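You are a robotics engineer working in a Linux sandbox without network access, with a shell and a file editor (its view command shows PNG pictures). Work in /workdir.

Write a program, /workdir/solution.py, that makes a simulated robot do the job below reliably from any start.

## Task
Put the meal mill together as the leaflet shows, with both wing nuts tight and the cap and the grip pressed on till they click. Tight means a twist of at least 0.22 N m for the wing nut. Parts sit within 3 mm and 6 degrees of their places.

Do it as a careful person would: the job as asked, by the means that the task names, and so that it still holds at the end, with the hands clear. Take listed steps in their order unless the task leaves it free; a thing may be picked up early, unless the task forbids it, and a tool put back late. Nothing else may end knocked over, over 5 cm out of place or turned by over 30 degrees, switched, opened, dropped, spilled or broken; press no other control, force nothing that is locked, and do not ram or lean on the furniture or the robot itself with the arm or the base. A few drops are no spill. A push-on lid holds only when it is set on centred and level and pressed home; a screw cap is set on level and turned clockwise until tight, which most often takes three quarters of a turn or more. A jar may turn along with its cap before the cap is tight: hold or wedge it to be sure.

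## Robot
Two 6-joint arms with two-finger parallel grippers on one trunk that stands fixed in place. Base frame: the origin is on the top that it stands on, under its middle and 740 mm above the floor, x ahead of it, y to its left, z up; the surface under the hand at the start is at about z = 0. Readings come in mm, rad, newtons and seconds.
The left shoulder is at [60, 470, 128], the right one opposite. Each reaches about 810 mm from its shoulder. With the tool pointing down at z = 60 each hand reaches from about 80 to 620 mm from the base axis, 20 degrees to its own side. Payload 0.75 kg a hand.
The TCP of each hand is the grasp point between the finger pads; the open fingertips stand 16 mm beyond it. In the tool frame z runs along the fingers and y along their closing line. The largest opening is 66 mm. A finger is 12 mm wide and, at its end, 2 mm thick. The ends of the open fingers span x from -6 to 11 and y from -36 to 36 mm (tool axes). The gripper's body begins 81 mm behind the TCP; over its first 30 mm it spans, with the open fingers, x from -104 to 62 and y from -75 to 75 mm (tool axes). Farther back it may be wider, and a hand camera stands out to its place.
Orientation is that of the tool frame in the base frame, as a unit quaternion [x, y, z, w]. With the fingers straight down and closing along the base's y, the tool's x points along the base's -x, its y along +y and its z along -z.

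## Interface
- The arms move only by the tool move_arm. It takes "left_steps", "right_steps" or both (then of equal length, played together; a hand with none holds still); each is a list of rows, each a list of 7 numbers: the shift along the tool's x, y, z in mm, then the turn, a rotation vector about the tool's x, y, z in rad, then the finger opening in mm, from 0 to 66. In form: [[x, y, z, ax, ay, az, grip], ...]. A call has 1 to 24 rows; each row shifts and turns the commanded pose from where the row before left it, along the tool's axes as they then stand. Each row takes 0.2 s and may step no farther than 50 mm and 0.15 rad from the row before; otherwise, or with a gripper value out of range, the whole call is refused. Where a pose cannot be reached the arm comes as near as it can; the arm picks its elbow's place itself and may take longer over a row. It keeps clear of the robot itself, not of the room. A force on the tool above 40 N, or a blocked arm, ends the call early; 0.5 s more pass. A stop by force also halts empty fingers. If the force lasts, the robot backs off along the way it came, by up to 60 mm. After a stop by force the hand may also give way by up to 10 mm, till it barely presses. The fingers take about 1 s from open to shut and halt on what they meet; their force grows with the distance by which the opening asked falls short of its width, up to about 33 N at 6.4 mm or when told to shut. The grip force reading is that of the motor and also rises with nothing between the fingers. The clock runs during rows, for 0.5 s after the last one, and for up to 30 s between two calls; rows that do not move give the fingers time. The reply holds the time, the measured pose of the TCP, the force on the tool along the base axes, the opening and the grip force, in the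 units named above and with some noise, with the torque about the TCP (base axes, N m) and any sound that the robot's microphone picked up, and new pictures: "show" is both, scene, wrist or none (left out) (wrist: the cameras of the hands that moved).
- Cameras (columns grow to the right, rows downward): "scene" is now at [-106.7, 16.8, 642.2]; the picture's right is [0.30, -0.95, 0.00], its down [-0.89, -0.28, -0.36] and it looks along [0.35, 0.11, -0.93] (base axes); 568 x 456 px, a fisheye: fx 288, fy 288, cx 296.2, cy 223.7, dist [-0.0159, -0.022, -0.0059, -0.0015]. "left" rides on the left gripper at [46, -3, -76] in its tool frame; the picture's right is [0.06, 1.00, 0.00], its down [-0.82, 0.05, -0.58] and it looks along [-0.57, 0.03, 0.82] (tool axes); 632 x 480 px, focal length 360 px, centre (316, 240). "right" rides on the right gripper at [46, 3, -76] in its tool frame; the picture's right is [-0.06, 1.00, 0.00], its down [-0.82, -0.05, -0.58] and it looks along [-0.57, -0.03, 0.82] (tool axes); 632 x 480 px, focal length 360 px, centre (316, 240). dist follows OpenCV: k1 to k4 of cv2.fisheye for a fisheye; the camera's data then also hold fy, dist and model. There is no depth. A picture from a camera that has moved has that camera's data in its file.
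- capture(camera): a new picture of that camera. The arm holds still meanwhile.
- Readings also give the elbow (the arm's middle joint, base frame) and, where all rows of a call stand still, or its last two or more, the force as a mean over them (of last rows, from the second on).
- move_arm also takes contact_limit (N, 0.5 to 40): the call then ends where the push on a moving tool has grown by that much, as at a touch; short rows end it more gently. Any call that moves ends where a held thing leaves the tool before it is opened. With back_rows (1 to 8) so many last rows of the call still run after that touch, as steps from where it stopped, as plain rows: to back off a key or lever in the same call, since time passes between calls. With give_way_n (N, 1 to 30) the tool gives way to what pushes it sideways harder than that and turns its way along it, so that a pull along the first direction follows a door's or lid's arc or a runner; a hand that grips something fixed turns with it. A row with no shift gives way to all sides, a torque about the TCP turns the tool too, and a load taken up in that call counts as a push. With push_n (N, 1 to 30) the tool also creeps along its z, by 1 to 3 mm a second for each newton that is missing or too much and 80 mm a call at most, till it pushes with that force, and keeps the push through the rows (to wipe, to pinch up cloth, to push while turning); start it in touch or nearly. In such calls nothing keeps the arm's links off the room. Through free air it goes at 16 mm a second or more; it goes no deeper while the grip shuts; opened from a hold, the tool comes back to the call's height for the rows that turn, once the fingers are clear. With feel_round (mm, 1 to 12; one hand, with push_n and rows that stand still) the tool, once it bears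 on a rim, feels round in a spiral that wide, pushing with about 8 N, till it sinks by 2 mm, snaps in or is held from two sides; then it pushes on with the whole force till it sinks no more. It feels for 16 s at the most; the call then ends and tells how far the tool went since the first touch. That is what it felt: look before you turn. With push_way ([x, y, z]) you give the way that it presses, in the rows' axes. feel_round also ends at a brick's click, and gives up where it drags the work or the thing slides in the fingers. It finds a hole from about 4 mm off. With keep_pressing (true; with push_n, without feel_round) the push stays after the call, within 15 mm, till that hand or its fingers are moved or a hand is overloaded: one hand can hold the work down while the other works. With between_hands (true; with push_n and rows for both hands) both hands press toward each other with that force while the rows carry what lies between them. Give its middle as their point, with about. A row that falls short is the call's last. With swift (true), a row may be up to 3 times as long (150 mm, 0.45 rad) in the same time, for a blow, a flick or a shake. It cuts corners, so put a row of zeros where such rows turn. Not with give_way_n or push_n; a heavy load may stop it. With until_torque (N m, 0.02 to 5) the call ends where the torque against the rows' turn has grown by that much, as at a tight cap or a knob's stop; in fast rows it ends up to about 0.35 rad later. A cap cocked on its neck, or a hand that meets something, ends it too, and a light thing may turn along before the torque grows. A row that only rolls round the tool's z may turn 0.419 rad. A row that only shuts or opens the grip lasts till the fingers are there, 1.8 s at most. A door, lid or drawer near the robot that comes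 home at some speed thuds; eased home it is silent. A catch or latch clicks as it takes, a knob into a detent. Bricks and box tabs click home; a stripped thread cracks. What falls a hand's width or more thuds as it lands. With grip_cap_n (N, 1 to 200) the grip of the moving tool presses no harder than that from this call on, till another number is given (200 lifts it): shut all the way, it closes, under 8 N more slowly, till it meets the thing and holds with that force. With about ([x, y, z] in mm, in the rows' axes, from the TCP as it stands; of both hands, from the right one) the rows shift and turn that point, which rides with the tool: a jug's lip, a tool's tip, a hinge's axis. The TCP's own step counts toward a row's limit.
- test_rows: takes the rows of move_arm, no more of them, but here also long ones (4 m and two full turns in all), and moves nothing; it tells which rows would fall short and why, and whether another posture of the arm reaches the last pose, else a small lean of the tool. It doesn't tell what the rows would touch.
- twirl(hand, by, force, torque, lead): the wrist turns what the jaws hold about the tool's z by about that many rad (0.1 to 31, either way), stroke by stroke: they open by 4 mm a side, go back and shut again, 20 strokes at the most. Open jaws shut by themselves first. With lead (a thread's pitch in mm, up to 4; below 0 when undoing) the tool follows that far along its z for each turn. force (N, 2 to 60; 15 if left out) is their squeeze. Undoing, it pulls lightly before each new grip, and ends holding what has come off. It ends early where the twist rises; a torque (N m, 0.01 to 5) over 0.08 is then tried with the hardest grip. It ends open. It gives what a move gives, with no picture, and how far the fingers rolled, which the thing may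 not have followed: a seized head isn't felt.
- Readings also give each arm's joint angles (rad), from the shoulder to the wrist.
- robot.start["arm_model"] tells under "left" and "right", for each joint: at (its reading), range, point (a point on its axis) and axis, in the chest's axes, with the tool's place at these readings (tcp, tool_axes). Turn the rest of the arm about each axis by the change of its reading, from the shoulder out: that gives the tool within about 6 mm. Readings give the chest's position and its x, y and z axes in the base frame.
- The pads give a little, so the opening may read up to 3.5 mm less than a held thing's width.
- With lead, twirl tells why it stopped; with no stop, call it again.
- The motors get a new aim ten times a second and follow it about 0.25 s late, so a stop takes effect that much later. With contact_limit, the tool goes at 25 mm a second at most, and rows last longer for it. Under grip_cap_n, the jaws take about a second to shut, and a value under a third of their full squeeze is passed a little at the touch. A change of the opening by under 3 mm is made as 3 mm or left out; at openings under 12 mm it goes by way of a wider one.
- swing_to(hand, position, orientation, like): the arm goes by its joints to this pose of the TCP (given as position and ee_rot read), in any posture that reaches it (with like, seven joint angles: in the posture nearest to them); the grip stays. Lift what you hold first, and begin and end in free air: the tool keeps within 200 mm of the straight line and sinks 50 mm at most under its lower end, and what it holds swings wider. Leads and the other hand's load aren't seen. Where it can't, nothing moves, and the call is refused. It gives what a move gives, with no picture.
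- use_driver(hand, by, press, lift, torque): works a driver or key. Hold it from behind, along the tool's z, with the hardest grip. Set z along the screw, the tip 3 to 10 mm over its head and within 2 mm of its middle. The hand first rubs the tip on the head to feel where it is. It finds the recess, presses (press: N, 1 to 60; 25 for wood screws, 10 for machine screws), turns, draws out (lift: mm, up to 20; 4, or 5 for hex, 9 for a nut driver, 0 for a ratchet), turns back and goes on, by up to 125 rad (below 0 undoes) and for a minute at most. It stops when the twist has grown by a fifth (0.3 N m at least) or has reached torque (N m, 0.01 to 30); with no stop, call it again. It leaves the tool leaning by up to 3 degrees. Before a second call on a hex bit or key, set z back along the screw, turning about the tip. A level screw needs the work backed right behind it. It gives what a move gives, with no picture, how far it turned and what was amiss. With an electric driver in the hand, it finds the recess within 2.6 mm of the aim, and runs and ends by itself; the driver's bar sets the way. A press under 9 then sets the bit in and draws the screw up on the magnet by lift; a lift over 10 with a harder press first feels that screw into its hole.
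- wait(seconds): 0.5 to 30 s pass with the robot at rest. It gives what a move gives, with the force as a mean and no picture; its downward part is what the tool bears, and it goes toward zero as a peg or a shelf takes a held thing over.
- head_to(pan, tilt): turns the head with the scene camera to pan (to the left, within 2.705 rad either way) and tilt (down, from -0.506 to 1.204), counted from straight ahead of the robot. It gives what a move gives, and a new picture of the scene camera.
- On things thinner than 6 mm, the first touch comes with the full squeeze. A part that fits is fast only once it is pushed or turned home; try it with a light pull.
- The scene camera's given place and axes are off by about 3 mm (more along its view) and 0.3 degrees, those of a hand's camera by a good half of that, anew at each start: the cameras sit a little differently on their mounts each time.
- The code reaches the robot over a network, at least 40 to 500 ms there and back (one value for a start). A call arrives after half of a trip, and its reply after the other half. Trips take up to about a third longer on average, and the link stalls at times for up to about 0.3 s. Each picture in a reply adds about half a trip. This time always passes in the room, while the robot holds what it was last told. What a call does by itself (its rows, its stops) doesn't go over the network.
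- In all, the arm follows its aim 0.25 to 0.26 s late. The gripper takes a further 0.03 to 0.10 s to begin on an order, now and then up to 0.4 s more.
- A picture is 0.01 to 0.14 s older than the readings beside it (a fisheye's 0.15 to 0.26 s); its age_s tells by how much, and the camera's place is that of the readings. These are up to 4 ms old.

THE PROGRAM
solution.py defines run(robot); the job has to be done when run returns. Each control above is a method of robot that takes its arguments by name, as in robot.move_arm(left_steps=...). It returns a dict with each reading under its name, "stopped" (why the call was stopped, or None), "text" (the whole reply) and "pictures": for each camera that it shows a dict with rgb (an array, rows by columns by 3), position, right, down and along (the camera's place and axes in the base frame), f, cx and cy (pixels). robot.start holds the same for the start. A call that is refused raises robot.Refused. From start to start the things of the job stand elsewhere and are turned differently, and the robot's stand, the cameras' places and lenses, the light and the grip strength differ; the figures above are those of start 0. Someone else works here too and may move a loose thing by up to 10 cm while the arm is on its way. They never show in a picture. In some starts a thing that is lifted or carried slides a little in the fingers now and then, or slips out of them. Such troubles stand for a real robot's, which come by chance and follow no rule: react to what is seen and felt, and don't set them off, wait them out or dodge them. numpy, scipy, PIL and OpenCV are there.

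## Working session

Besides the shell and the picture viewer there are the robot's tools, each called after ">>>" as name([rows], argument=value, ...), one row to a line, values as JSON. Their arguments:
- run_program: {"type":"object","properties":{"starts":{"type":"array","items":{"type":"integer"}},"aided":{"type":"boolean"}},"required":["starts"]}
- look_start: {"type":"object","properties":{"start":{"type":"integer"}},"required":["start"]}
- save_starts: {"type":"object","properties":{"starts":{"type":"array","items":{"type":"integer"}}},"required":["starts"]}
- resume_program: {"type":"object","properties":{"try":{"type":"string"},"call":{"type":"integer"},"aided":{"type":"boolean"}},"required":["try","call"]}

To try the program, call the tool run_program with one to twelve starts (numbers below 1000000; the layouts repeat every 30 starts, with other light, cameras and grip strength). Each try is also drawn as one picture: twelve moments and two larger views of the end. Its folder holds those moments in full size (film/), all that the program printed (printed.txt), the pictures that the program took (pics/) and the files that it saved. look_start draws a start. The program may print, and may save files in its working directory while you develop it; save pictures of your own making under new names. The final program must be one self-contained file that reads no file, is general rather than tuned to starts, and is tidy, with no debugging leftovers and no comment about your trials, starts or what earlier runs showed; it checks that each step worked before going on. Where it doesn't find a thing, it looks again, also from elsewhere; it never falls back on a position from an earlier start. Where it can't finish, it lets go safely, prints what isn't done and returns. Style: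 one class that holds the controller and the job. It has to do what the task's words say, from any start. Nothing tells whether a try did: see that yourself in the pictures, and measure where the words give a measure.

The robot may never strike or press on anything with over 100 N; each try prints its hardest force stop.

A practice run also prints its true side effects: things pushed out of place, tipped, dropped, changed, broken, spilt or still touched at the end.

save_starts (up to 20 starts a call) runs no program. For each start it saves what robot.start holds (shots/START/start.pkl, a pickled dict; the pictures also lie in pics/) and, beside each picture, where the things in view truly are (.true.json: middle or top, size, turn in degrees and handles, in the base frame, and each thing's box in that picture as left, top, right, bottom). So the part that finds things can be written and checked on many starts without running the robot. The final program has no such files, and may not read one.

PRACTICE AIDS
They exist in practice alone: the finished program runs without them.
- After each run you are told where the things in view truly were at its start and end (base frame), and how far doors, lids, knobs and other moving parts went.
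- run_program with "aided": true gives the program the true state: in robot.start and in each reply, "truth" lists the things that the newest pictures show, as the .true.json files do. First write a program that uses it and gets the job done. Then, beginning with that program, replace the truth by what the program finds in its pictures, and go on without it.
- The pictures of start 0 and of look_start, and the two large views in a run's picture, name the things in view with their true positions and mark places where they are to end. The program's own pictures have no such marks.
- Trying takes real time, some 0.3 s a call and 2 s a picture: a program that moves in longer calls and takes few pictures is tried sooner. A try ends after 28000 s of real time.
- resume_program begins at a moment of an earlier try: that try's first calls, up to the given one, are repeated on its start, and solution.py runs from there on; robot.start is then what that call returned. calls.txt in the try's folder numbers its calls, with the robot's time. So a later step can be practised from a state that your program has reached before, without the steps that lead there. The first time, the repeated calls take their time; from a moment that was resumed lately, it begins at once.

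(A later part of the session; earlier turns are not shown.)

>>> run_program(starts=[60,67,70,73,74,75,76,77,78,81])

```text
start 60: the program ran to its end; ended at 3178 s after 1277 calls; force stops 0; side effects: none; picture: runs/038_start60/film.png
truly, at the start (base frame, mm): meal pan middle [182.0, -166.0, 17.0], turned -11.0 degrees; mill shaft middle [110.0, 101.0, 104.0], turned -65.0 degrees; cone burr middle [289.0, -228.0, 17.0], turned 63.0 degrees; ring burr middle [52.0, -144.0, 14.0], turned -121.0 degrees; feed worm middle [246.0, -434.0, 16.0], turned 166.0 degrees; hopper middle [395.0, 190.0, 33.0], turned -90.0 degrees; spacer middle [325.0, 68.0, 10.0], turned 69.0 degrees; spacer middle [267.0, 361.0, 22.0], turned 140.0 degrees; bridge middle [547.0, -212.0, 17.0], turned -71.0 degrees; bush middle [209.0, 371.0, 23.0], turned -16.0 degrees; setting ring middle [350.0, -309.0, 7.0], turned -178.0 degrees; crank middle [522.0, -38.0, 23.0], turned 129.0 degrees; wing nut middle [158.0, 282.0, 8.0], turned -94.0 degrees; wing nut middle [356.0, 434.0, 8.0], turned 10.0 degrees; crank grip middle [335.0, 342.0, 15.0], turned -82.0 degrees; shaft cap middle [152.0, -296.0, 10.0], turned 66.0 degrees
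truly, at the end (base frame, mm): meal pan middle [322.0, -30.0, 25.0], turned -90.0 degrees; mill shaft middle [340.0, -31.0, 150.0], turned -91.0 degrees; ring burr middle [340.0, -29.0, 94.0], turned 91.0 degrees; feed worm middle [340.0, -31.0, 130.0], turned -89.0 degrees; hopper middle [341.0, -29.0, 132.0], turned -90.0 degrees; spacer middle [340.0, -104.0, 175.0], turned 140.0 degrees; spacer middle [340.0, 44.0, 175.0], turned 51.0 degrees; bridge middle [340.0, -31.0, 190.0], turned -90.0 degrees; bush middle [340.0, -32.0, 196.0], turned 158.0 degrees; setting ring middle [340.0, -32.0, 214.0], turned -77.0 degrees; crank middle [339.0, -88.0, 238.0], turned -91.0 degrees; wing nut middle [340.0, -104.0, 205.0], turned -11.0 degrees; wing nut middle [340.0, 44.0, 205.0], turned -29.0 degrees; crank grip middle [339.0, -146.0, 253.0], turned 101.0 degrees; shaft cap middle [340.0, -33.0, 247.0], turned -119.0 degrees; peg board middle [246.0, 325.0, 10.0], turned -94.0 degrees
the crank has slipped out of the right hand
The meal mill is put together.

start 67: the program ran to its end; ended at 3325 s after 1422 calls; force stops 0; side effects: none; picture: runs/038_start67/film.png
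truly, at the start (base frame, mm): meal pan middle [351.0, -448.0, 17.0], turned 119.0 degrees; mill shaft middle [247.0, 181.0, 104.0], turned -85.0 degrees; cone burr middle [572.0, -131.0, 17.0], turned -121.0 degrees; ring burr middle [44.0, -226.0, 14.0], turned 92.0 degrees; feed worm middle [322.0, -223.0, 16.0], turned 33.0 degrees; hopper middle [394.0, 208.0, 33.0], turned -87.0 degrees; spacer middle [215.0, 14.0, 10.0], turned 123.0 degrees; spacer middle [228.0, -26.0, 10.0], turned -47.0 degrees; bridge middle [448.0, -247.0, 17.0], turned -72.0 degrees; bush middle [454.0, -86.0, 11.0], turned 7.0 degrees; setting ring middle [158.0, -224.0, 7.0], turned 70.0 degrees; crank middle [485.0, 3.0, 23.0], turned 90.0 degrees; wing nut middle [236.0, 400.0, 8.0], turned 12.0 degrees; wing nut middle [177.0, 59.0, 8.0], turned -88.0 degrees; crank grip middle [96.0, 168.0, 15.0], turned 36.0 degrees; shaft cap middle [283.0, -169.0, 10.0], turned -99.0 degrees
truly, at the end (base frame, mm): meal pan middle [321.0, -29.0, 25.0], turned -90.0 degrees; mill shaft middle [341.0, -31.0, 150.0], turned -178.0 degrees; ring burr middle [340.0, -30.0, 94.0], turned 90.0 degrees; feed worm middle [341.0, -30.0, 130.0], turned 90.0 degrees; hopper middle [339.0, -30.0, 132.0], turned -90.0 degrees; spacer middle [341.0, -103.0, 175.0], turned 22.0 degrees; bridge middle [341.0, -30.0, 190.0], turned -90.0 degrees; bush middle [342.0, -31.0, 196.0], turned 112.0 degrees; setting ring middle [342.0, -31.0, 214.0], turned 61.0 degrees; crank middle [344.0, -87.0, 238.0], turned -88.0 degrees; wing nut middle [340.0, 44.0, 205.0], turned -9.0 degrees; wing nut middle [340.0, -104.0, 205.0], turned 27.0 degrees; crank grip middle [345.0, -145.0, 254.0], turned 139.0 degrees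; shaft cap middle [343.0, -32.0, 247.0], turned -121.0 degrees; peg board middle [255.0, 300.0, 10.0], turned -90.0 degrees; bridge rest middle [448.0, -247.0, 6.0], turned -72.0 degrees
the crank has slipped out of the right hand
The meal mill is put together.

start 70: the program ran to its end; ended at 3512 s after 1453 calls; force stops 0; side effects: none; picture: runs/038_start70/film.png
truly, at the start (base frame, mm): meal pan middle [169.0, 67.0, 17.0], turned 2.0 degrees; mill shaft middle [291.0, 261.0, 104.0], turned -98.0 degrees; cone burr middle [307.0, -179.0, 17.0], turned 49.0 degrees; ring burr middle [406.0, -309.0, 14.0], turned 30.0 degrees; feed worm middle [172.0, -305.0, 16.0], turned -73.0 degrees; hopper middle [550.0, 90.0, 33.0], turned 111.0 degrees; spacer middle [209.0, 509.0, 10.0], turned 61.0 degrees; spacer middle [413.0, 412.0, 10.0], turned 72.0 degrees; bridge middle [481.0, -127.0, 17.0], turned -92.0 degrees; bush middle [162.0, 259.0, 11.0], turned 19.0 degrees; setting ring middle [173.0, -113.0, 7.0], turned 41.0 degrees; crank middle [395.0, -173.0, 23.0], turned 66.0 degrees; wing nut middle [452.0, 305.0, 8.0], turned -153.0 degrees; wing nut middle [247.0, 107.0, 8.0], turned -82.0 degrees; crank grip middle [432.0, 494.0, 15.0], turned 115.0 degrees; shaft cap middle [290.0, -291.0, 10.0], turned 70.0 degrees
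truly, at the end (base frame, mm): meal pan middle [322.0, 70.0, 25.0], turned -90.0 degrees; mill shaft middle [340.0, 70.0, 150.0], turned -89.0 degrees; ring burr middle [340.0, 71.0, 94.0], turned 89.0 degrees; feed worm middle [340.0, 70.0, 130.0], turned 3.0 degrees; hopper middle [341.0, 71.0, 132.0], turned 90.0 degrees; spacer middle [340.0, -4.0, 175.0], turned -159.0 degrees; bridge middle [340.0, 71.0, 190.0], turned -90.0 degrees; bush middle [340.0, 71.0, 196.0], turned -133.0 degrees; setting ring middle [340.0, 70.0, 214.0], turned -156.0 degrees; crank middle [341.0, 14.0, 238.0], turned -89.0 degrees; wing nut middle [340.0, 144.0, 205.0], turned 85.0 degrees; wing nut middle [340.0, -4.0, 205.0], turned 130.0 degrees; crank grip middle [341.0, -43.0, 254.0], turned 90.0 degrees; shaft cap middle [340.0, 70.0, 247.0], turned 16.0 degrees; peg board middle [255.0, 400.0, 10.0], turned -90.0 degrees; shaft block middle [286.0, 232.0, 13.0], turned -97.0 degrees
The meal mill is put together.

start 73: the program ran to its end; ended at 1045 s after 324 calls; force stops 0; side effects: none; picture: runs/038_start73/film.png
truly, at the start (base frame, mm): meal pan middle [221.0, -137.0, 17.0], turned 151.0 degrees; mill shaft middle [255.0, 280.0, 104.0], turned -68.0 degrees; cone burr middle [444.0, 59.0, 17.0], turned 110.0 degrees; ring burr middle [89.0, -261.0, 14.0], turned -173.0 degrees; feed worm middle [187.0, -368.0, 16.0], turned -160.0 degrees; hopper middle [419.0, 265.0, 33.0], turned -100.0 degrees; spacer middle [162.0, 387.0, 10.0], turned 41.0 degrees; spacer middle [166.0, 255.0, 10.0], turned 75.0 degrees; bridge middle [522.0, -163.0, 17.0], turned -53.0 degrees; bush middle [532.0, 52.0, 11.0], turned -67.0 degrees; setting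 ring middle [450.0, -321.0, 7.0], turned 50.0 degrees; crank middle [329.0, -138.0, 23.0], turned -88.0 degrees; wing nut middle [455.0, 488.0, 8.0], turned 13.0 degrees; wing nut middle [273.0, 83.0, 16.0], turned -63.0 degrees; crank grip middle [386.0, 480.0, 15.0], turned -90.0 degrees; shaft cap middle [303.0, -290.0, 10.0], turned 49.0 degrees
truly, at the end (base frame, mm): meal pan middle [221.0, -137.0, 17.0], turned 151.0 degrees; mill shaft middle [255.0, 280.0, 104.0], turned -68.0 degrees; cone burr middle [444.0, 59.0, 17.0], turned 110.0 degrees; ring burr middle [89.0, -261.0, 14.0], turned -173.0 degrees; feed worm middle [187.0, -368.0, 16.0], turned -160.0 degrees; hopper middle [419.0, 265.0, 33.0], turned -100.0 degrees; spacer middle [162.0, 387.0, 10.0], turned 41.0 degrees; spacer middle [166.0, 255.0, 10.0], turned 75.0 degrees; bridge middle [522.0, -163.0, 17.0], turned -53.0 degrees; bush middle [532.0, 52.0, 11.0], turned -67.0 degrees; setting ring middle [450.0, -321.0, 7.0], turned 50.0 degrees; crank middle [329.0, -138.0, 23.0], turned -88.0 degrees; wing nut middle [455.0, 488.0, 8.0], turned 13.0 degrees; wing nut middle [290.0, 72.0, 16.0], turned -55.0 degrees; crank grip middle [386.0, 480.0, 15.0], turned -90.0 degrees; shaft cap middle [303.0, -290.0, 10.0], turned 49.0 degrees
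Stopped: the pan does not go into its place. Not done: pan, shaft, cone burr, worm, ring burr, hopper, spacer, spacer, bridge, bush, wing nut, wing nut, setting ring, crank, grip, cap.

start 74: the program ran to its end; ended at 3340 s after 1404 calls; force stops 0; side effects: none; picture: runs/038_start74/film.png
truly, at the start (base frame, mm): meal pan middle [167.0, 11.0, 17.0], turned 93.0 degrees; mill shaft middle [275.0, 176.0, 104.0], turned -98.0 degrees; cone burr middle [199.0, -203.0, 17.0], turned 113.0 degrees; ring burr middle [195.0, -323.0, 14.0], turned 105.0 degrees; feed worm middle [348.0, -170.0, 16.0], turned 25.0 degrees; hopper middle [415.0, 191.0, 33.0], turned -102.0 degrees; spacer middle [339.0, 379.0, 10.0], turned -50.0 degrees; spacer middle [150.0, 145.0, 10.0], turned 17.0 degrees; bridge middle [435.0, -241.0, 17.0], turned -109.0 degrees; bush middle [218.0, 149.0, 11.0], turned 64.0 degrees; setting ring middle [282.0, -190.0, 7.0], turned 106.0 degrees; crank middle [493.0, -44.0, 23.0], turned 45.0 degrees; wing nut middle [347.0, 328.0, 8.0], turned 28.0 degrees; wing nut middle [148.0, 335.0, 8.0], turned -155.0 degrees; crank grip middle [148.0, 204.0, 15.0], turned -170.0 degrees; shaft cap middle [370.0, -403.0, 10.0], turned -139.0 degrees
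truly, at the end (base frame, mm): meal pan middle [322.0, -29.0, 25.0], turned -90.0 degrees; mill shaft middle [340.0, -30.0, 150.0], turned 180.0 degrees; ring burr middle [340.0, -30.0, 94.0], turned -88.0 degrees; feed worm middle [340.0, -30.0, 130.0], turned 175.0 degrees; hopper middle [341.0, -30.0, 132.0], turned -90.0 degrees; spacer middle [341.0, 44.0, 175.0], turned 82.0 degrees; spacer middle [340.0, -104.0, 175.0], turned -49.0 degrees; bridge middle [341.0, -29.0, 190.0], turned 90.0 degrees; bush middle [340.0, -30.0, 196.0], turned -23.0 degrees; setting ring middle [340.0, -30.0, 214.0], turned -21.0 degrees; crank middle [341.0, -87.0, 239.0], turned -90.0 degrees; wing nut middle [340.0, 44.0, 205.0], turned -38.0 degrees; wing nut middle [340.0, -104.0, 205.0], turned 40.0 degrees; crank grip middle [341.0, -144.0, 255.0], turned -53.0 degrees; shaft cap middle [341.0, -31.0, 247.0], turned 88.0 degrees; peg board middle [255.0, 300.0, 10.0], turned -90.0 degrees
the pan has slipped out of the left hand
the worm has slipped out of the right hand
The meal mill is put together.

start 75: the program ran to its end; ended at 3249 s after 1429 calls; force stops 0; side effects: none; picture: runs/038_start75/film.png
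truly, at the start (base frame, mm): meal pan middle [204.0, -87.0, 17.0], turned 80.0 degrees; mill shaft middle [231.0, 296.0, 104.0], turned -81.0 degrees; cone burr middle [358.0, -172.0, 17.0], turned 92.0 degrees; ring burr middle [169.0, 59.0, 14.0], turned 176.0 degrees; feed worm middle [242.0, -190.0, 16.0], turned -128.0 degrees; hopper middle [412.0, 300.0, 33.0], turned -78.0 degrees; spacer middle [150.0, 178.0, 10.0], turned -160.0 degrees; spacer middle [277.0, 179.0, 10.0], turned 62.0 degrees; bridge middle [452.0, -75.0, 17.0], turned -94.0 degrees; bush middle [177.0, 128.0, 11.0], turned 106.0 degrees; setting ring middle [433.0, -397.0, 7.0], turned 49.0 degrees; crank middle [161.0, -329.0, 23.0], turned 179.0 degrees; wing nut middle [159.0, 338.0, 8.0], turned 97.0 degrees; wing nut middle [224.0, 512.0, 8.0], turned 41.0 degrees; crank grip middle [377.0, 505.0, 15.0], turned 110.0 degrees; shaft cap middle [517.0, 101.0, 10.0], turned -34.0 degrees
truly, at the end (base frame, mm): meal pan middle [321.0, 69.0, 25.0], turned -91.0 degrees; ring burr middle [340.0, 70.0, 94.0], turned -91.0 degrees; feed worm middle [341.0, 71.0, 130.0], turned -22.0 degrees; hopper middle [341.0, 69.0, 132.0], turned 90.0 degrees; bridge middle [340.0, 70.0, 190.0], turned -90.0 degrees; setting ring middle [341.0, 70.0, 214.0], turned 78.0 degrees; crank middle [394.0, 50.0, 238.0], turned -21.0 degrees; wing nut middle [340.0, -4.0, 205.0], turned 12.0 degrees; wing nut middle [340.0, 144.0, 205.0], turned 80.0 degrees; crank grip middle [447.0, 29.0, 254.0], turned 166.0 degrees; shaft cap middle [342.0, 70.0, 247.0], turned 11.0 degrees; peg board middle [255.0, 400.0, 10.0], turned -90.0 degrees; shaft block middle [235.0, 267.0, 13.0], turned -80.0 degrees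; leaflet middle [612.0, 402.0, 133.0], turned -89.0 degrees; maize tin middle [610.0, -400.0, 88.0], turned -102.0 degrees
the cone burr has slipped out of the left hand
the ring burr has slipped out of the left hand
The meal mill is put together.

start 76: the program ran to its end; ended at 2770 s after 1274 calls; force stops 0; side effects: none; picture: runs/038_start76/film.png
truly, at the start (base frame, mm): meal pan middle [365.0, -468.0, 17.0], turned 116.0 degrees; mill shaft middle [283.0, 198.0, 104.0], turned -78.0 degrees; cone burr middle [312.0, -233.0, 17.0], turned -59.0 degrees; ring burr middle [177.0, -197.0, 14.0], turned -79.0 degrees; feed worm middle [360.0, -322.0, 16.0], turned 134.0 degrees; hopper middle [421.0, 107.0, 33.0], turned 89.0 degrees; spacer middle [273.0, 426.0, 10.0], turned 93.0 degrees; spacer middle [305.0, 377.0, 10.0], turned 48.0 degrees; bridge middle [449.0, -204.0, 17.0], turned -94.0 degrees; bush middle [448.0, 337.0, 11.0], turned -64.0 degrees; setting ring middle [211.0, -273.0, 7.0], turned 108.0 degrees; crank middle [194.0, 20.0, 23.0], turned 112.0 degrees; wing nut middle [285.0, 81.0, 8.0], turned 175.0 degrees; wing nut middle [379.0, 382.0, 8.0], turned -90.0 degrees; crank grip middle [139.0, 291.0, 15.0], turned -10.0 degrees; shaft cap middle [512.0, -197.0, 10.0], turned 29.0 degrees
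truly, at the end (base frame, mm): meal pan middle [322.0, -28.0, 25.0], turned -90.0 degrees; mill shaft middle [340.0, -30.0, 150.0], turned -1.0 degrees; ring burr middle [340.0, -30.0, 94.0], turned -90.0 degrees; feed worm middle [340.0, -30.0, 130.0], turned -179.0 degrees; hopper middle [341.0, -29.0, 132.0], turned 90.0 degrees; spacer middle [341.0, 44.0, 175.0], turned -24.0 degrees; spacer middle [340.0, -104.0, 175.0], turned 179.0 degrees; bridge middle [340.0, -29.0, 190.0], turned -90.0 degrees; bush middle [340.0, -30.0, 196.0], turned -67.0 degrees; setting ring middle [340.0, -31.0, 214.0], turned 69.0 degrees; crank middle [339.0, -87.0, 238.0], turned -91.0 degrees; wing nut middle [340.0, -104.0, 205.0], turned -8.0 degrees; wing nut middle [340.0, 44.0, 205.0], turned -23.0 degrees; crank grip middle [338.0, -145.0, 254.0], turned 171.0 degrees; shaft cap middle [340.0, -31.0, 247.0], turned -1.0 degrees; peg board middle [255.0, 300.0, 10.0], turned -90.0 degrees
The meal mill is put together.

start 77: the program ran to its end; ended at 3088 s after 1438 calls; force stops 0; side effects: none; picture: runs/038_start77/film.png
truly, at the start (base frame, mm): meal pan middle [139.0, -33.0, 17.0], turned 3.0 degrees; mill shaft middle [248.0, 177.0, 104.0], turned -94.0 degrees; cone burr middle [320.0, -169.0, 17.0], turned 90.0 degrees; ring burr middle [57.0, -275.0, 14.0], turned -167.0 degrees; feed worm middle [219.0, -265.0, 16.0], turned 163.0 degrees; hopper middle [533.0, 1.0, 33.0], turned 124.0 degrees; spacer middle [414.0, 326.0, 10.0], turned -90.0 degrees; spacer middle [319.0, 310.0, 10.0], turned -8.0 degrees; bridge middle [533.0, -241.0, 17.0], turned -112.0 degrees; bush middle [343.0, 191.0, 11.0], turned 117.0 degrees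; setting ring middle [229.0, -326.0, 7.0], turned -83.0 degrees; crank middle [437.0, -334.0, 23.0], turned -105.0 degrees; wing nut middle [434.0, 165.0, 8.0], turned 155.0 degrees; wing nut middle [170.0, 355.0, 8.0], turned -149.0 degrees; crank grip middle [161.0, 259.0, 15.0], turned 109.0 degrees; shaft cap middle [364.0, -315.0, 10.0], turned -73.0 degrees
truly, at the end (base frame, mm): meal pan middle [321.0, -31.0, 25.0], turned -89.0 degrees; mill shaft middle [340.0, -31.0, 150.0], turned 179.0 degrees; ring burr middle [340.0, -30.0, 94.0], turned -90.0 degrees; feed worm middle [340.0, -30.0, 130.0], turned -180.0 degrees; hopper middle [340.0, -29.0, 132.0], turned 90.0 degrees; spacer middle [341.0, 44.0, 175.0], turned 49.0 degrees; spacer middle [339.0, -104.0, 175.0], turned 131.0 degrees; bridge middle [341.0, -30.0, 190.0], turned -90.0 degrees; bush middle [340.0, -31.0, 196.0], turned 157.0 degrees; setting ring middle [340.0, -31.0, 214.0], turned -107.0 degrees; crank middle [339.0, -87.0, 238.0], turned -91.0 degrees; wing nut middle [340.0, 44.0, 205.0], turned -25.0 degrees; wing nut middle [340.0, -104.0, 205.0], turned 23.0 degrees; crank grip middle [338.0, -145.0, 254.0], turned 123.0 degrees; shaft cap middle [340.0, -32.0, 247.0], turned 63.0 degrees; peg board middle [258.0, 317.0, 10.0], turned -88.0 degrees
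The meal mill is put together.

start 78: the program ran to its end; ended at 3195 s after 1374 calls; force stops 0; side effects: none; picture: runs/038_start78/film.png
truly, at the start (base frame, mm): meal pan middle [380.0, -139.0, 17.0], turned -69.0 degrees; mill shaft middle [166.0, 269.0, 104.0], turned -94.0 degrees; cone burr middle [150.0, -87.0, 17.0], turned 174.0 degrees; ring burr middle [257.0, -405.0, 14.0], turned -93.0 degrees; feed worm middle [449.0, 129.0, 16.0], turned -39.0 degrees; hopper middle [395.0, 304.0, 33.0], turned -83.0 degrees; spacer middle [268.0, 319.0, 8.0], turned -148.0 degrees; spacer middle [434.0, 430.0, 10.0], turned 23.0 degrees; bridge middle [574.0, -27.0, 17.0], turned -64.0 degrees; bush middle [182.0, 350.0, 11.0], turned -149.0 degrees; setting ring middle [70.0, -224.0, 7.0], turned -149.0 degrees; crank middle [184.0, 102.0, 23.0], turned 172.0 degrees; wing nut middle [275.0, 449.0, 8.0], turned 89.0 degrees; wing nut middle [385.0, 531.0, 8.0], turned 92.0 degrees; crank grip middle [233.0, 514.0, 15.0], turned -145.0 degrees; shaft cap middle [76.0, -8.0, 10.0], turned 17.0 degrees
truly, at the end (base frame, mm): meal pan middle [322.0, 69.0, 25.0], turned -90.0 degrees; ring burr middle [341.0, 70.0, 94.0], turned -88.0 degrees; feed worm middle [340.0, 70.0, 130.0], turned 86.0 degrees; hopper middle [340.0, 70.0, 132.0], turned 89.0 degrees; bridge middle [341.0, 71.0, 190.0], turned -90.0 degrees; bush middle [340.0, 70.0, 196.0], turned -23.0 degrees; setting ring middle [341.0, 70.0, 214.0], turned -45.0 degrees; crank middle [341.0, 13.0, 238.0], turned -90.0 degrees; wing nut middle [340.0, -4.0, 205.0], turned 3.0 degrees; wing nut middle [340.0, 144.0, 205.0], turned -6.0 degrees; crank grip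 middle [341.0, -44.0, 254.0], turned 90.0 degrees; shaft cap middle [341.0, 69.0, 247.0], turned 76.0 degrees; peg board middle [237.0, 376.0, 10.0], turned -82.0 degrees; shaft block middle [164.0, 241.0, 13.0], turned -93.0 degrees; leaflet middle [603.0, 438.0, 133.0], turned -86.0 degrees; maize tin middle [610.0, -400.0, 88.0], turned -102.0 degrees
the wing nut has slipped out of the left hand
The meal mill is put together.

start 81: the program ran to its end; ended at 3515 s after 1382 calls; force stops 0; side effects: none; picture: runs/038_start81/film.png
truly, at the start (base frame, mm): meal pan middle [346.0, -299.0, 17.0], turned 168.0 degrees; mill shaft middle [136.0, 28.0, 104.0], turned -108.0 degrees; cone burr middle [147.0, -582.0, 17.0], turned 67.0 degrees; ring burr middle [105.0, -329.0, 14.0], turned 67.0 degrees; feed worm middle [161.0, -160.0, 16.0], turned -82.0 degrees; hopper middle [411.0, 63.0, 33.0], turned -89.0 degrees; spacer middle [406.0, 291.0, 10.0], turned -172.0 degrees; spacer middle [167.0, 289.0, 10.0], turned 0.0 degrees; bridge middle [538.0, -250.0, 17.0], turned -63.0 degrees; bush middle [211.0, -234.0, 11.0], turned -49.0 degrees; setting ring middle [653.0, -330.0, 7.0], turned 34.0 degrees; crank middle [424.0, -460.0, 23.0], turned -65.0 degrees; wing nut middle [154.0, 222.0, 8.0], turned 36.0 degrees; wing nut middle [455.0, 231.0, 8.0], turned 140.0 degrees; crank grip middle [310.0, 318.0, 15.0], turned 103.0 degrees; shaft cap middle [242.0, -512.0, 10.0], turned -48.0 degrees
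truly, at the end (base frame, mm): meal pan middle [322.0, -129.0, 25.0], turned -90.0 degrees; mill shaft middle [341.0, -130.0, 150.0], turned -2.0 degrees; ring burr middle [340.0, -130.0, 94.0], turned 89.0 degrees; feed worm middle [340.0, -130.0, 130.0], turned 89.0 degrees; hopper middle [341.0, -131.0, 132.0], turned -90.0 degrees; spacer middle [340.0, -56.0, 175.0], turned -171.0 degrees; spacer middle [341.0, -204.0, 175.0], turned -115.0 degrees; bridge middle [341.0, -130.0, 190.0], turned 90.0 degrees; bush middle [341.0, -130.0, 196.0], turned 139.0 degrees; setting ring middle [341.0, -130.0, 214.0], turned 145.0 degrees; crank middle [339.0, -186.0, 238.0], turned -92.0 degrees; wing nut middle [340.0, -56.0, 205.0], turned 15.0 degrees; wing nut middle [340.0, -204.0, 205.0], turned 43.0 degrees; crank grip middle [337.0, -244.0, 254.0], turned -172.0 degrees; shaft cap middle [341.0, -131.0, 247.0], turned -110.0 degrees; peg board middle [255.0, 200.0, 10.0], turned -90.0 degrees
The meal mill is put together.
```

```bash
cd /workdir; cp solution.py build/solution_038_ran.py; ls runs/038_start73 runs/038_start73/pics | head -30; cut -c1-230 runs/038_start73/calls.txt | sed -n '76,130p'
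```

```text
runs/038_start73:
calls.txt
film
film.png
pics
printed.txt
solution.py

runs/038_start73/pics:
000_left.json
000_left.png
000_right.json
000_right.png
000_scene.json
000_scene.png
001_scene.json
001_scene.png
002_scene.json
002_scene.png
009_scene.json
009_scene.png
012_left.json
012_left.png
014_left.json
014_left.png
017_left.json
017_left.png
019_left.json
019_left.png
023_left.json
76 195.7 s move_arm
77 231.2 s move_arm
78 232.2 s move_arm
79 232.3 s capture
80 237.1 s move_arm
81 237.2 s capture
82 243.5 s move_arm
83 249.0 s move_arm
84 251.8 s move_arm
85 253.1 s move_arm
86 253.2 s capture
87 254.8 s move_arm
88 256.1 s move_arm
89 258.0 s move_arm
90 259.6 s move_arm
91 261.1 s move_arm
92 267.1 s move_arm
93 271.5 s move_arm
94 271.6 s capture
95 272.7 s swing_to
96 276.8 s move_arm
97 277.0 s capture
98 286.1 s move_arm
99 286.2 s capture
100 289.9 s move_arm
101 290.1 s capture
102 298.8 s move_arm
103 298.9 s capture
104 303.7 s move_arm
105 303.8 s capture
106 312.5 s move_arm
107 312.6 s capture
108 316.7 s move_arm
109 316.9 s capture
110 325.9 s move_arm
111 326.1 s capture
112 330.2 s move_arm
113 330.3 s capture
114 338.4 s move_arm
115 338.5 s capture
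116 343.2 s move_arm
117 343.4 s capture
118 352.3 s move_arm
119 352.4 s capture
120 356.5 s move_arm
121 356.6 s capture
122 365.8 s move_arm
123 365.9 s capture
124 370.4 s move_arm
125 370.5 s capture
126 379.1 s move_arm
127 379.2 s capture
128 383.3 s move_arm
129 383.4 s capture
130 393.4 s move_arm
```

View /workdir/runs/038_start73/film.png

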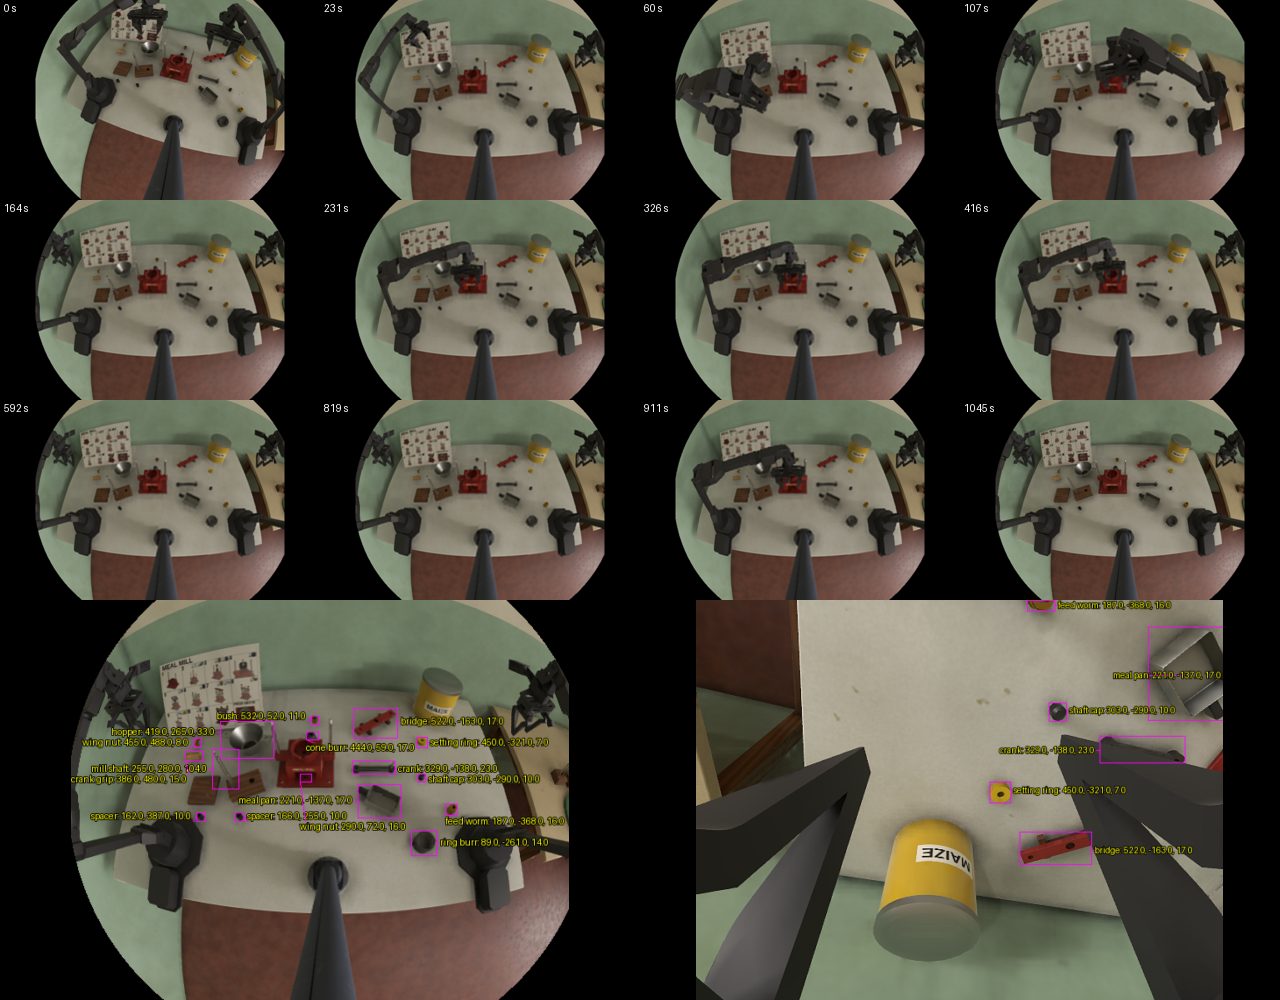

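```bash
cd /workdir; ls runs/038_start73/pics | grep png | tr '\n' ' ' | cut -c1-1500; cut -c1-60 runs/038_start73/calls.txt | sed -n '130,330p' | awk '{printf "%s:%s ", $1, substr($4,1,1)}' | cut -c1-1500; python - <<'E'
import cv2,glob,numpy as np
fs=[glob.glob('/workdir/runs/038_start73/pics/%03d_*.png'%n) for n in (79,81,86,94,97,99)]
print(fs)
ims=[cv2.imread(f[0]) for f in fs if f]
while len(ims)<6: ims.append(ims[0]*0)
cv2.imwrite('/workdir/view/a.png',np.vstack([np.hstack(ims[:3]),np.hstack(ims[3:6])]))
E
```

```text
000_left.png 000_right.png 000_scene.png 001_scene.png 002_scene.png 009_scene.png 012_left.png 014_left.png 017_left.png 019_left.png 023_left.png 026_left.png 028_left.png 031_left.png 033_left.png 038_right.png 040_right.png 043_right.png 045_right.png 049_right.png 051_right.png 054_right.png 056_right.png 059_right.png 065_left.png 067_left.png 071_left.png 075_left.png 079_left.png 084_right.png 086_right.png 089_right.png 091_right.png 095_right.png 102_left.png 104_left.png 110_left.png 119_left.png 123_left.png 126_left.png 128_left.png 130_left.png 133_left.png 135_left.png 137_left.png 140_left.png 142_left.png 144_left.png 147_left.png 149_left.png 151_left.png 154_left.png 156_left.png 158_left.png 160_left.png 164_right.png 166_right.png 171_left.png 173_left.png 176_right.png 179_right.png 183_left.png 185_left.png 189_right.png 191_right.png 197_left.png 199_left.png 203_right.png 205_right.png 211_left.png 214_left.png 219_right.png 221_right.png 225_left.png 227_left.png 231_right.png 233_right.png 238_left.png 241_left.png 244_right.png 246_right.png 252_left.png 254_left.png 258_right.png 260_right.png 266_left.png 268_left.png 271_right.png 273_right.png 279_left.png 281_left.png 284_right.png 286_right.png 291_left.png 293_left.png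 296_right.png 298_right.png 305_left.png 307_left.png 312_right.png 314_right.png 320_left.png 322_left.png 325_right.png 327_right.png 333_left.png 335_left.png 338_right.png 340_right.png 345_left.png 347_left.png 352_right.
130:m 131:m 132:c 133:m 134:c 135:m 136:m 137:m 138:c 139:m 140:c 141:m 142:m 143:c 144:m 145:c 146:m 147:m 148:m 149:c 150:m 151:c 152:m 153:m 154:c 155:m 156:c 157:m 158:m 159:m 160:m 161:c 162:m 163:c 164:m 165:s 166:m 167:c 168:m 169:c 170:m 171:m 172:m 173:m 174:c 175:s 176:m 177:c 178:m 179:m 180:m 181:c 182:m 183:c 184:m 185:m 186:m 187:c 188:m 189:c 190:m 191:m 192:c 193:m 194:c 195:m 196:m 197:m 198:m 199:c 200:m 201:c 202:m 203:m 204:c 205:m 206:c 207:m 208:m 209:m 210:m 211:c 212:m 213:c 214:m 215:m 216:m 217:c 218:m 219:c 220:m 221:m 222:m 223:m 224:c 225:m 226:c 227:m 228:m 229:c 230:m 231:c 232:m 233:m 234:m 235:m 236:c 237:m 238:c 239:m 240:m 241:c 242:m 243:c 244:m 245:m 246:m 247:c 248:m 249:c 250:m 251:m 252:c 253:m 254:c 255:s 256:m 257:m 258:m 259:m 260:c 261:m 262:c 263:s 264:m 265:m 266:m 267:c 268:m 269:c 270:m 271:m 272:m 273:m 274:c 275:m 276:c 277:m 278:m 279:c 280:m 281:c 282:m 283:m 284:m 285:m 286:c 287:m 288:c 289:m 290:m 291:c 292:m 293:c 294:m 295:m 296:m 297:m 298:c 299:m 300:c 301:m 302:m 303:m 304:c 305:m 306:c 307:m 308:m 309:m 310:c 311:m 312:c 313:m 314:m 315:c 316:m 317:c 318:m 319:m 320:m 321:c 322:m 323:c 324:m 
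[['/workdir/runs/038_start73/pics/079_left.png'], [], ['/workdir/runs/038_start73/pics/086_right.png'], [], [], []]
```

View /workdir/view/a.png

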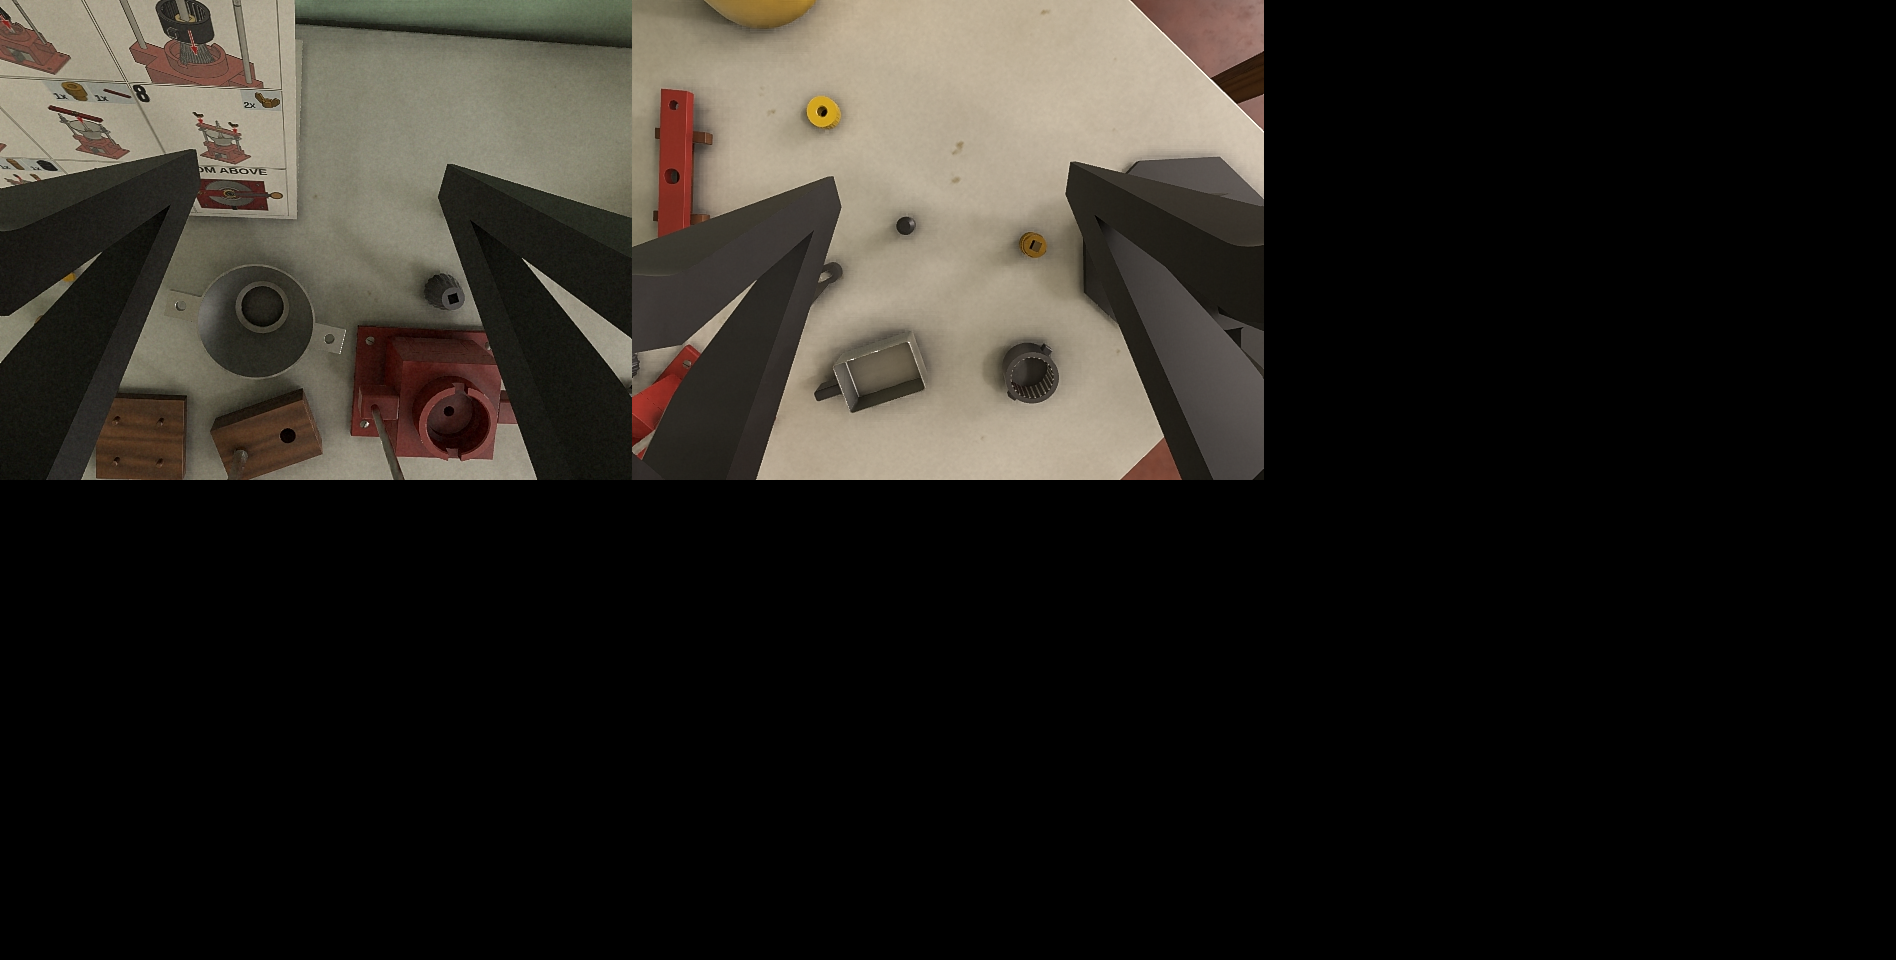

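```bash
cd /workdir; cat > tools/pics.py <<'E'
"pics.py RUN n n ... : montage of a run's own pictures -> view/a.png"
import cv2,glob,numpy as np,sys
ims=[]
for n in sys.argv[2:]:
    f=glob.glob('/workdir/runs/%s/pics/%03d_*.png'%(sys.argv[1],int(n)))[0]
    im=cv2.resize(cv2.imread(f),(632,480));cv2.putText(im,f.split('/')[-1],(5,20),0,0.6,(0,255,255),2);ims.append(im)
w=min(3,len(ims))
while len(ims)%w: ims.append(ims[0]*0)
o=np.vstack([np.hstack(ims[i:i+w]) for i in range(0,len(ims),w)])
cv2.imwrite('/workdir/view/a.png',cv2.resize(o,None,fx=0.75,fy=0.75,interpolation=cv2.INTER_AREA))
E
python tools/pics.py 038_start73 102 104 110 119 123 126
```

```text
(no output)
```

View /workdir/view/a.png

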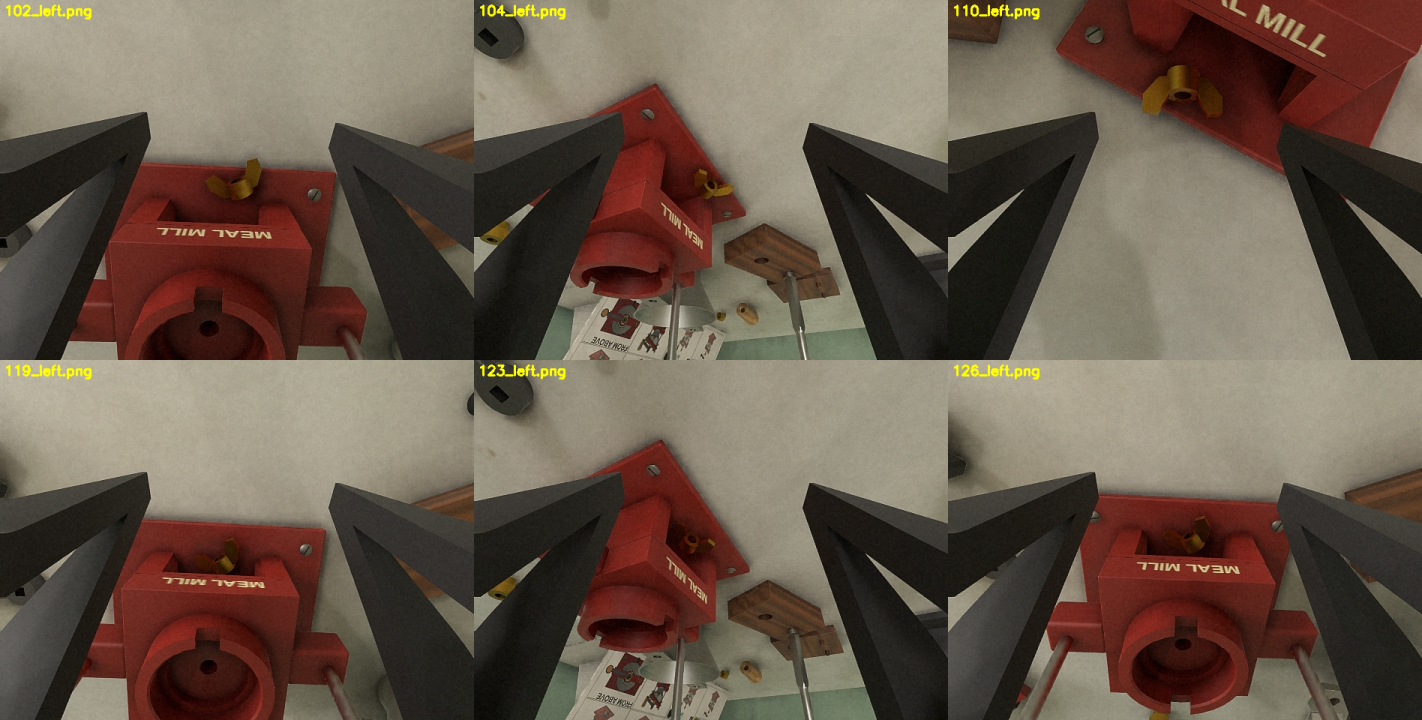

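```bash
cd /workdir; tail -130 runs/038_start75/calls.txt | awk '{printf "%s:%s%s ", $1, substr($4,1,1), ($4=="capture"?"("$2")":"")}' | cut -c1-1800; echo; ls runs/038_start75/pics | grep png | sort -n | tail -32 | tr '\n' ' '
```

```text
1300:m 1301:m 1302:c(2872.8) 1303:s 1304:m 1305:c(2878.5) 1306:m 1307:m 1308:c(2904.3) 1309:m 1310:c(2908.9) 1311:m 1312:c(2911.4) 1313:m 1314:m 1315:m 1316:m 1317:m 1318:m 1319:m 1320:m 1321:m 1322:m 1323:m 1324:m 1325:m 1326:c(2941.1) 1327:m 1328:c(2943.0) 1329:m 1330:m 1331:m 1332:m 1333:c(2967.4) 1334:m 1335:m 1336:c(2975.1) 1337:m 1338:s 1339:m 1340:m 1341:m 1342:c(2988.0) 1343:m 1344:m 1345:m 1346:m 1347:c(2994.1) 1348:m 1349:m 1350:m 1351:m 1352:m 1353:c(3011.5) 1354:m 1355:c(3016.6) 1356:m 1357:c(3020.9) 1358:m 1359:m 1360:m 1361:m 1362:m 1363:m 1364:m 1365:c(3039.6) 1366:m 1367:m 1368:m 1369:m 1370:m 1371:m 1372:m 1373:m 1374:m 1375:m 1376:c(3049.5) 1377:m 1378:c(3053.9) 1379:m 1380:m 1381:m 1382:c(3070.0) 1383:m 1384:c(3074.8) 1385:m 1386:c(3076.4) 1387:m 1388:m 1389:m 1390:m 1391:m 1392:m 1393:m 1394:m 1395:c(3109.7) 1396:m 1397:c(3111.2) 1398:m 1399:m 1400:c(3132.8) 1401:m 1402:c(3137.7) 1403:m 1404:c(3139.2) 1405:m 1406:m 1407:m 1408:m 1409:c(3163.6) 1410:m 1411:c(3165.1) 1412:m 1413:m 1414:c(3185.6) 1415:m 1416:c(3190.5) 1417:m 1418:c(3193.4) 1419:m 1420:m 1421:m 1422:m 1423:m 1424:m 1425:c(3221.6) 1426:m 1427:c(3223.1) 1428:m 1429:m 

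1371_left.png 1374_right.png 1377_right.png 1379_left.png 1381_left.png 1395_right.png 1397_left.png 1403_left.png 1406_left.png 1412_left.png 1417_left.png 1423_left.png 1425_right.png 1427_right.png 1435_left.png 1446_left.png 1448_right.png 1452_left.png 1454_right.png 1456_right.png 1465_left.png 1468_right.png 1471_left.png 1473_right.png 1475_right.png 1480_left.png 1482_right.png 1485_left.png 1487_right.png 1489_right.png 1496_left.png 1498_right.png 
```

```bash
cd /workdir; python tools/pics.py 038_start75 1381 1423 1425 1446 1448 1452 1454 1465 1468 1471 1485 1496
```

```text
(no output)
```

View /workdir/view/a.png

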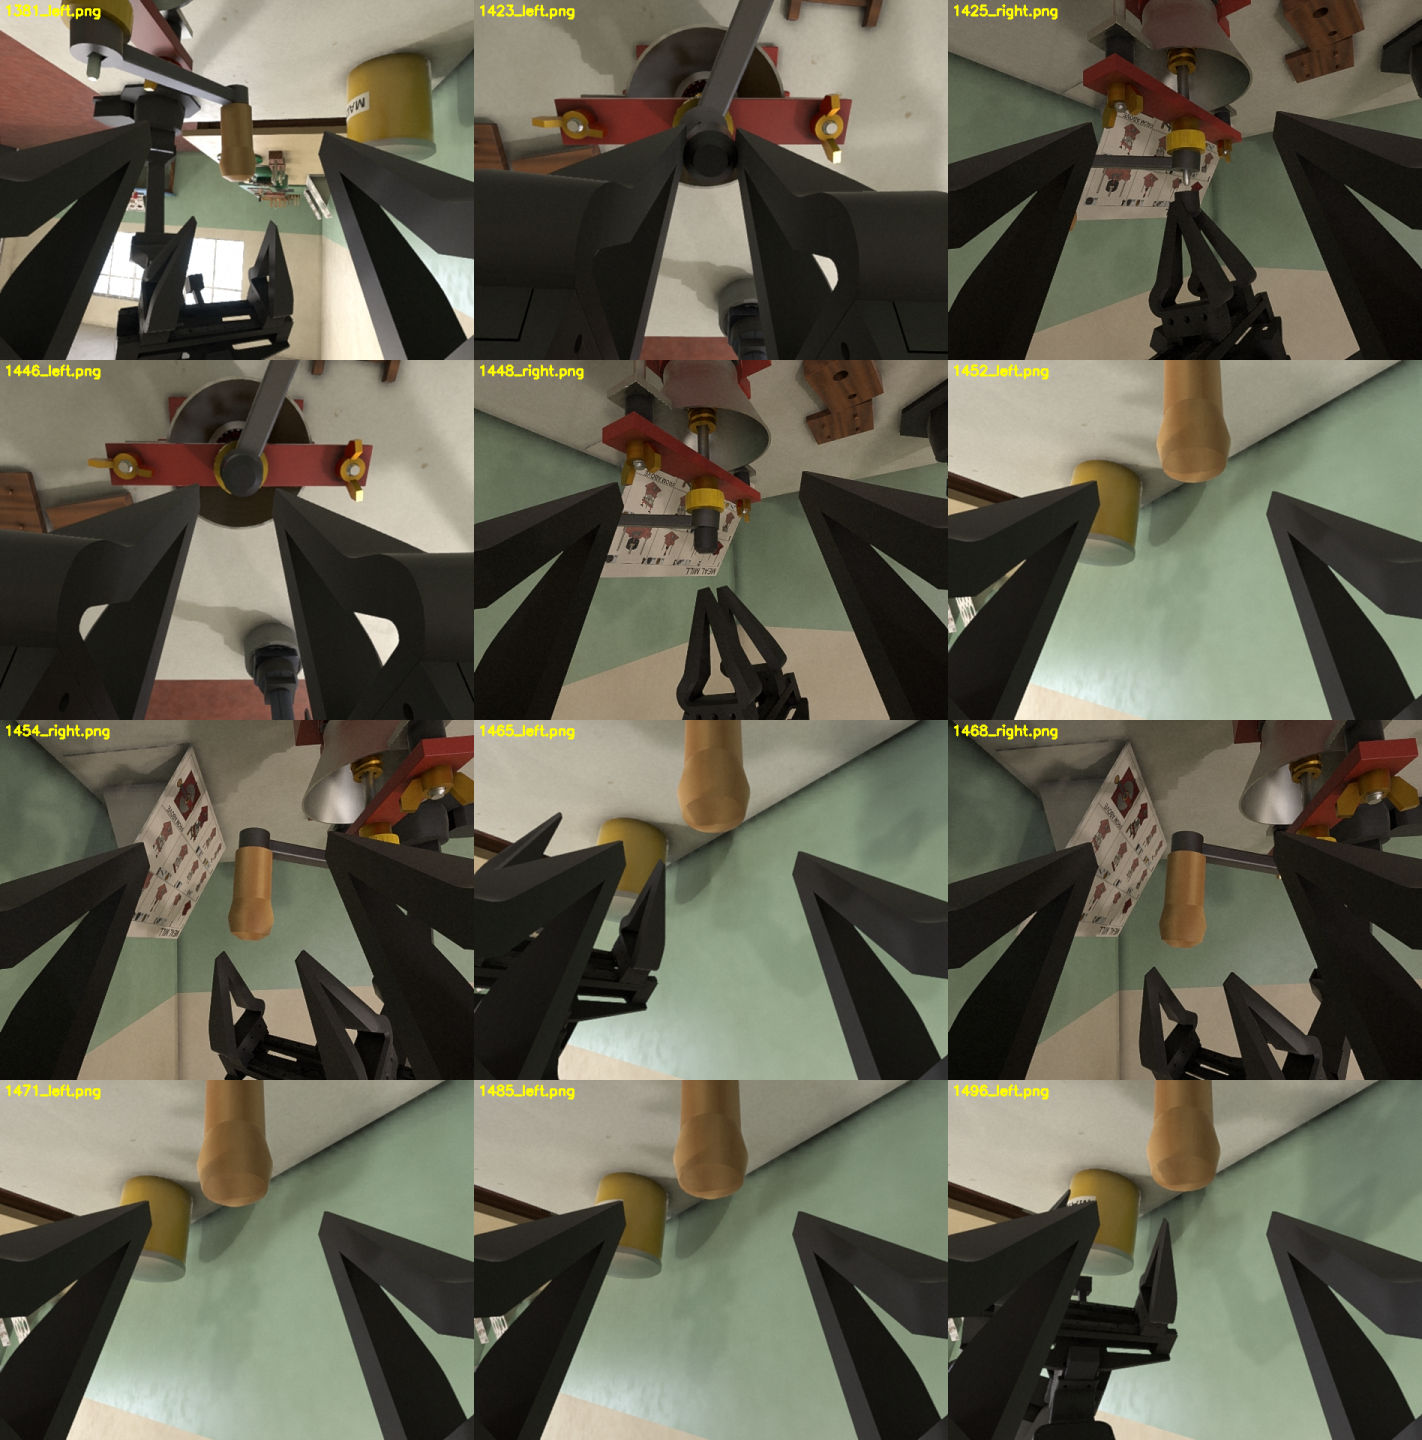

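```bash
cd /workdir; cp tools/harness.py solution.py; echo '{"last":0}' > cfg.json
```

```text
(no output)
```

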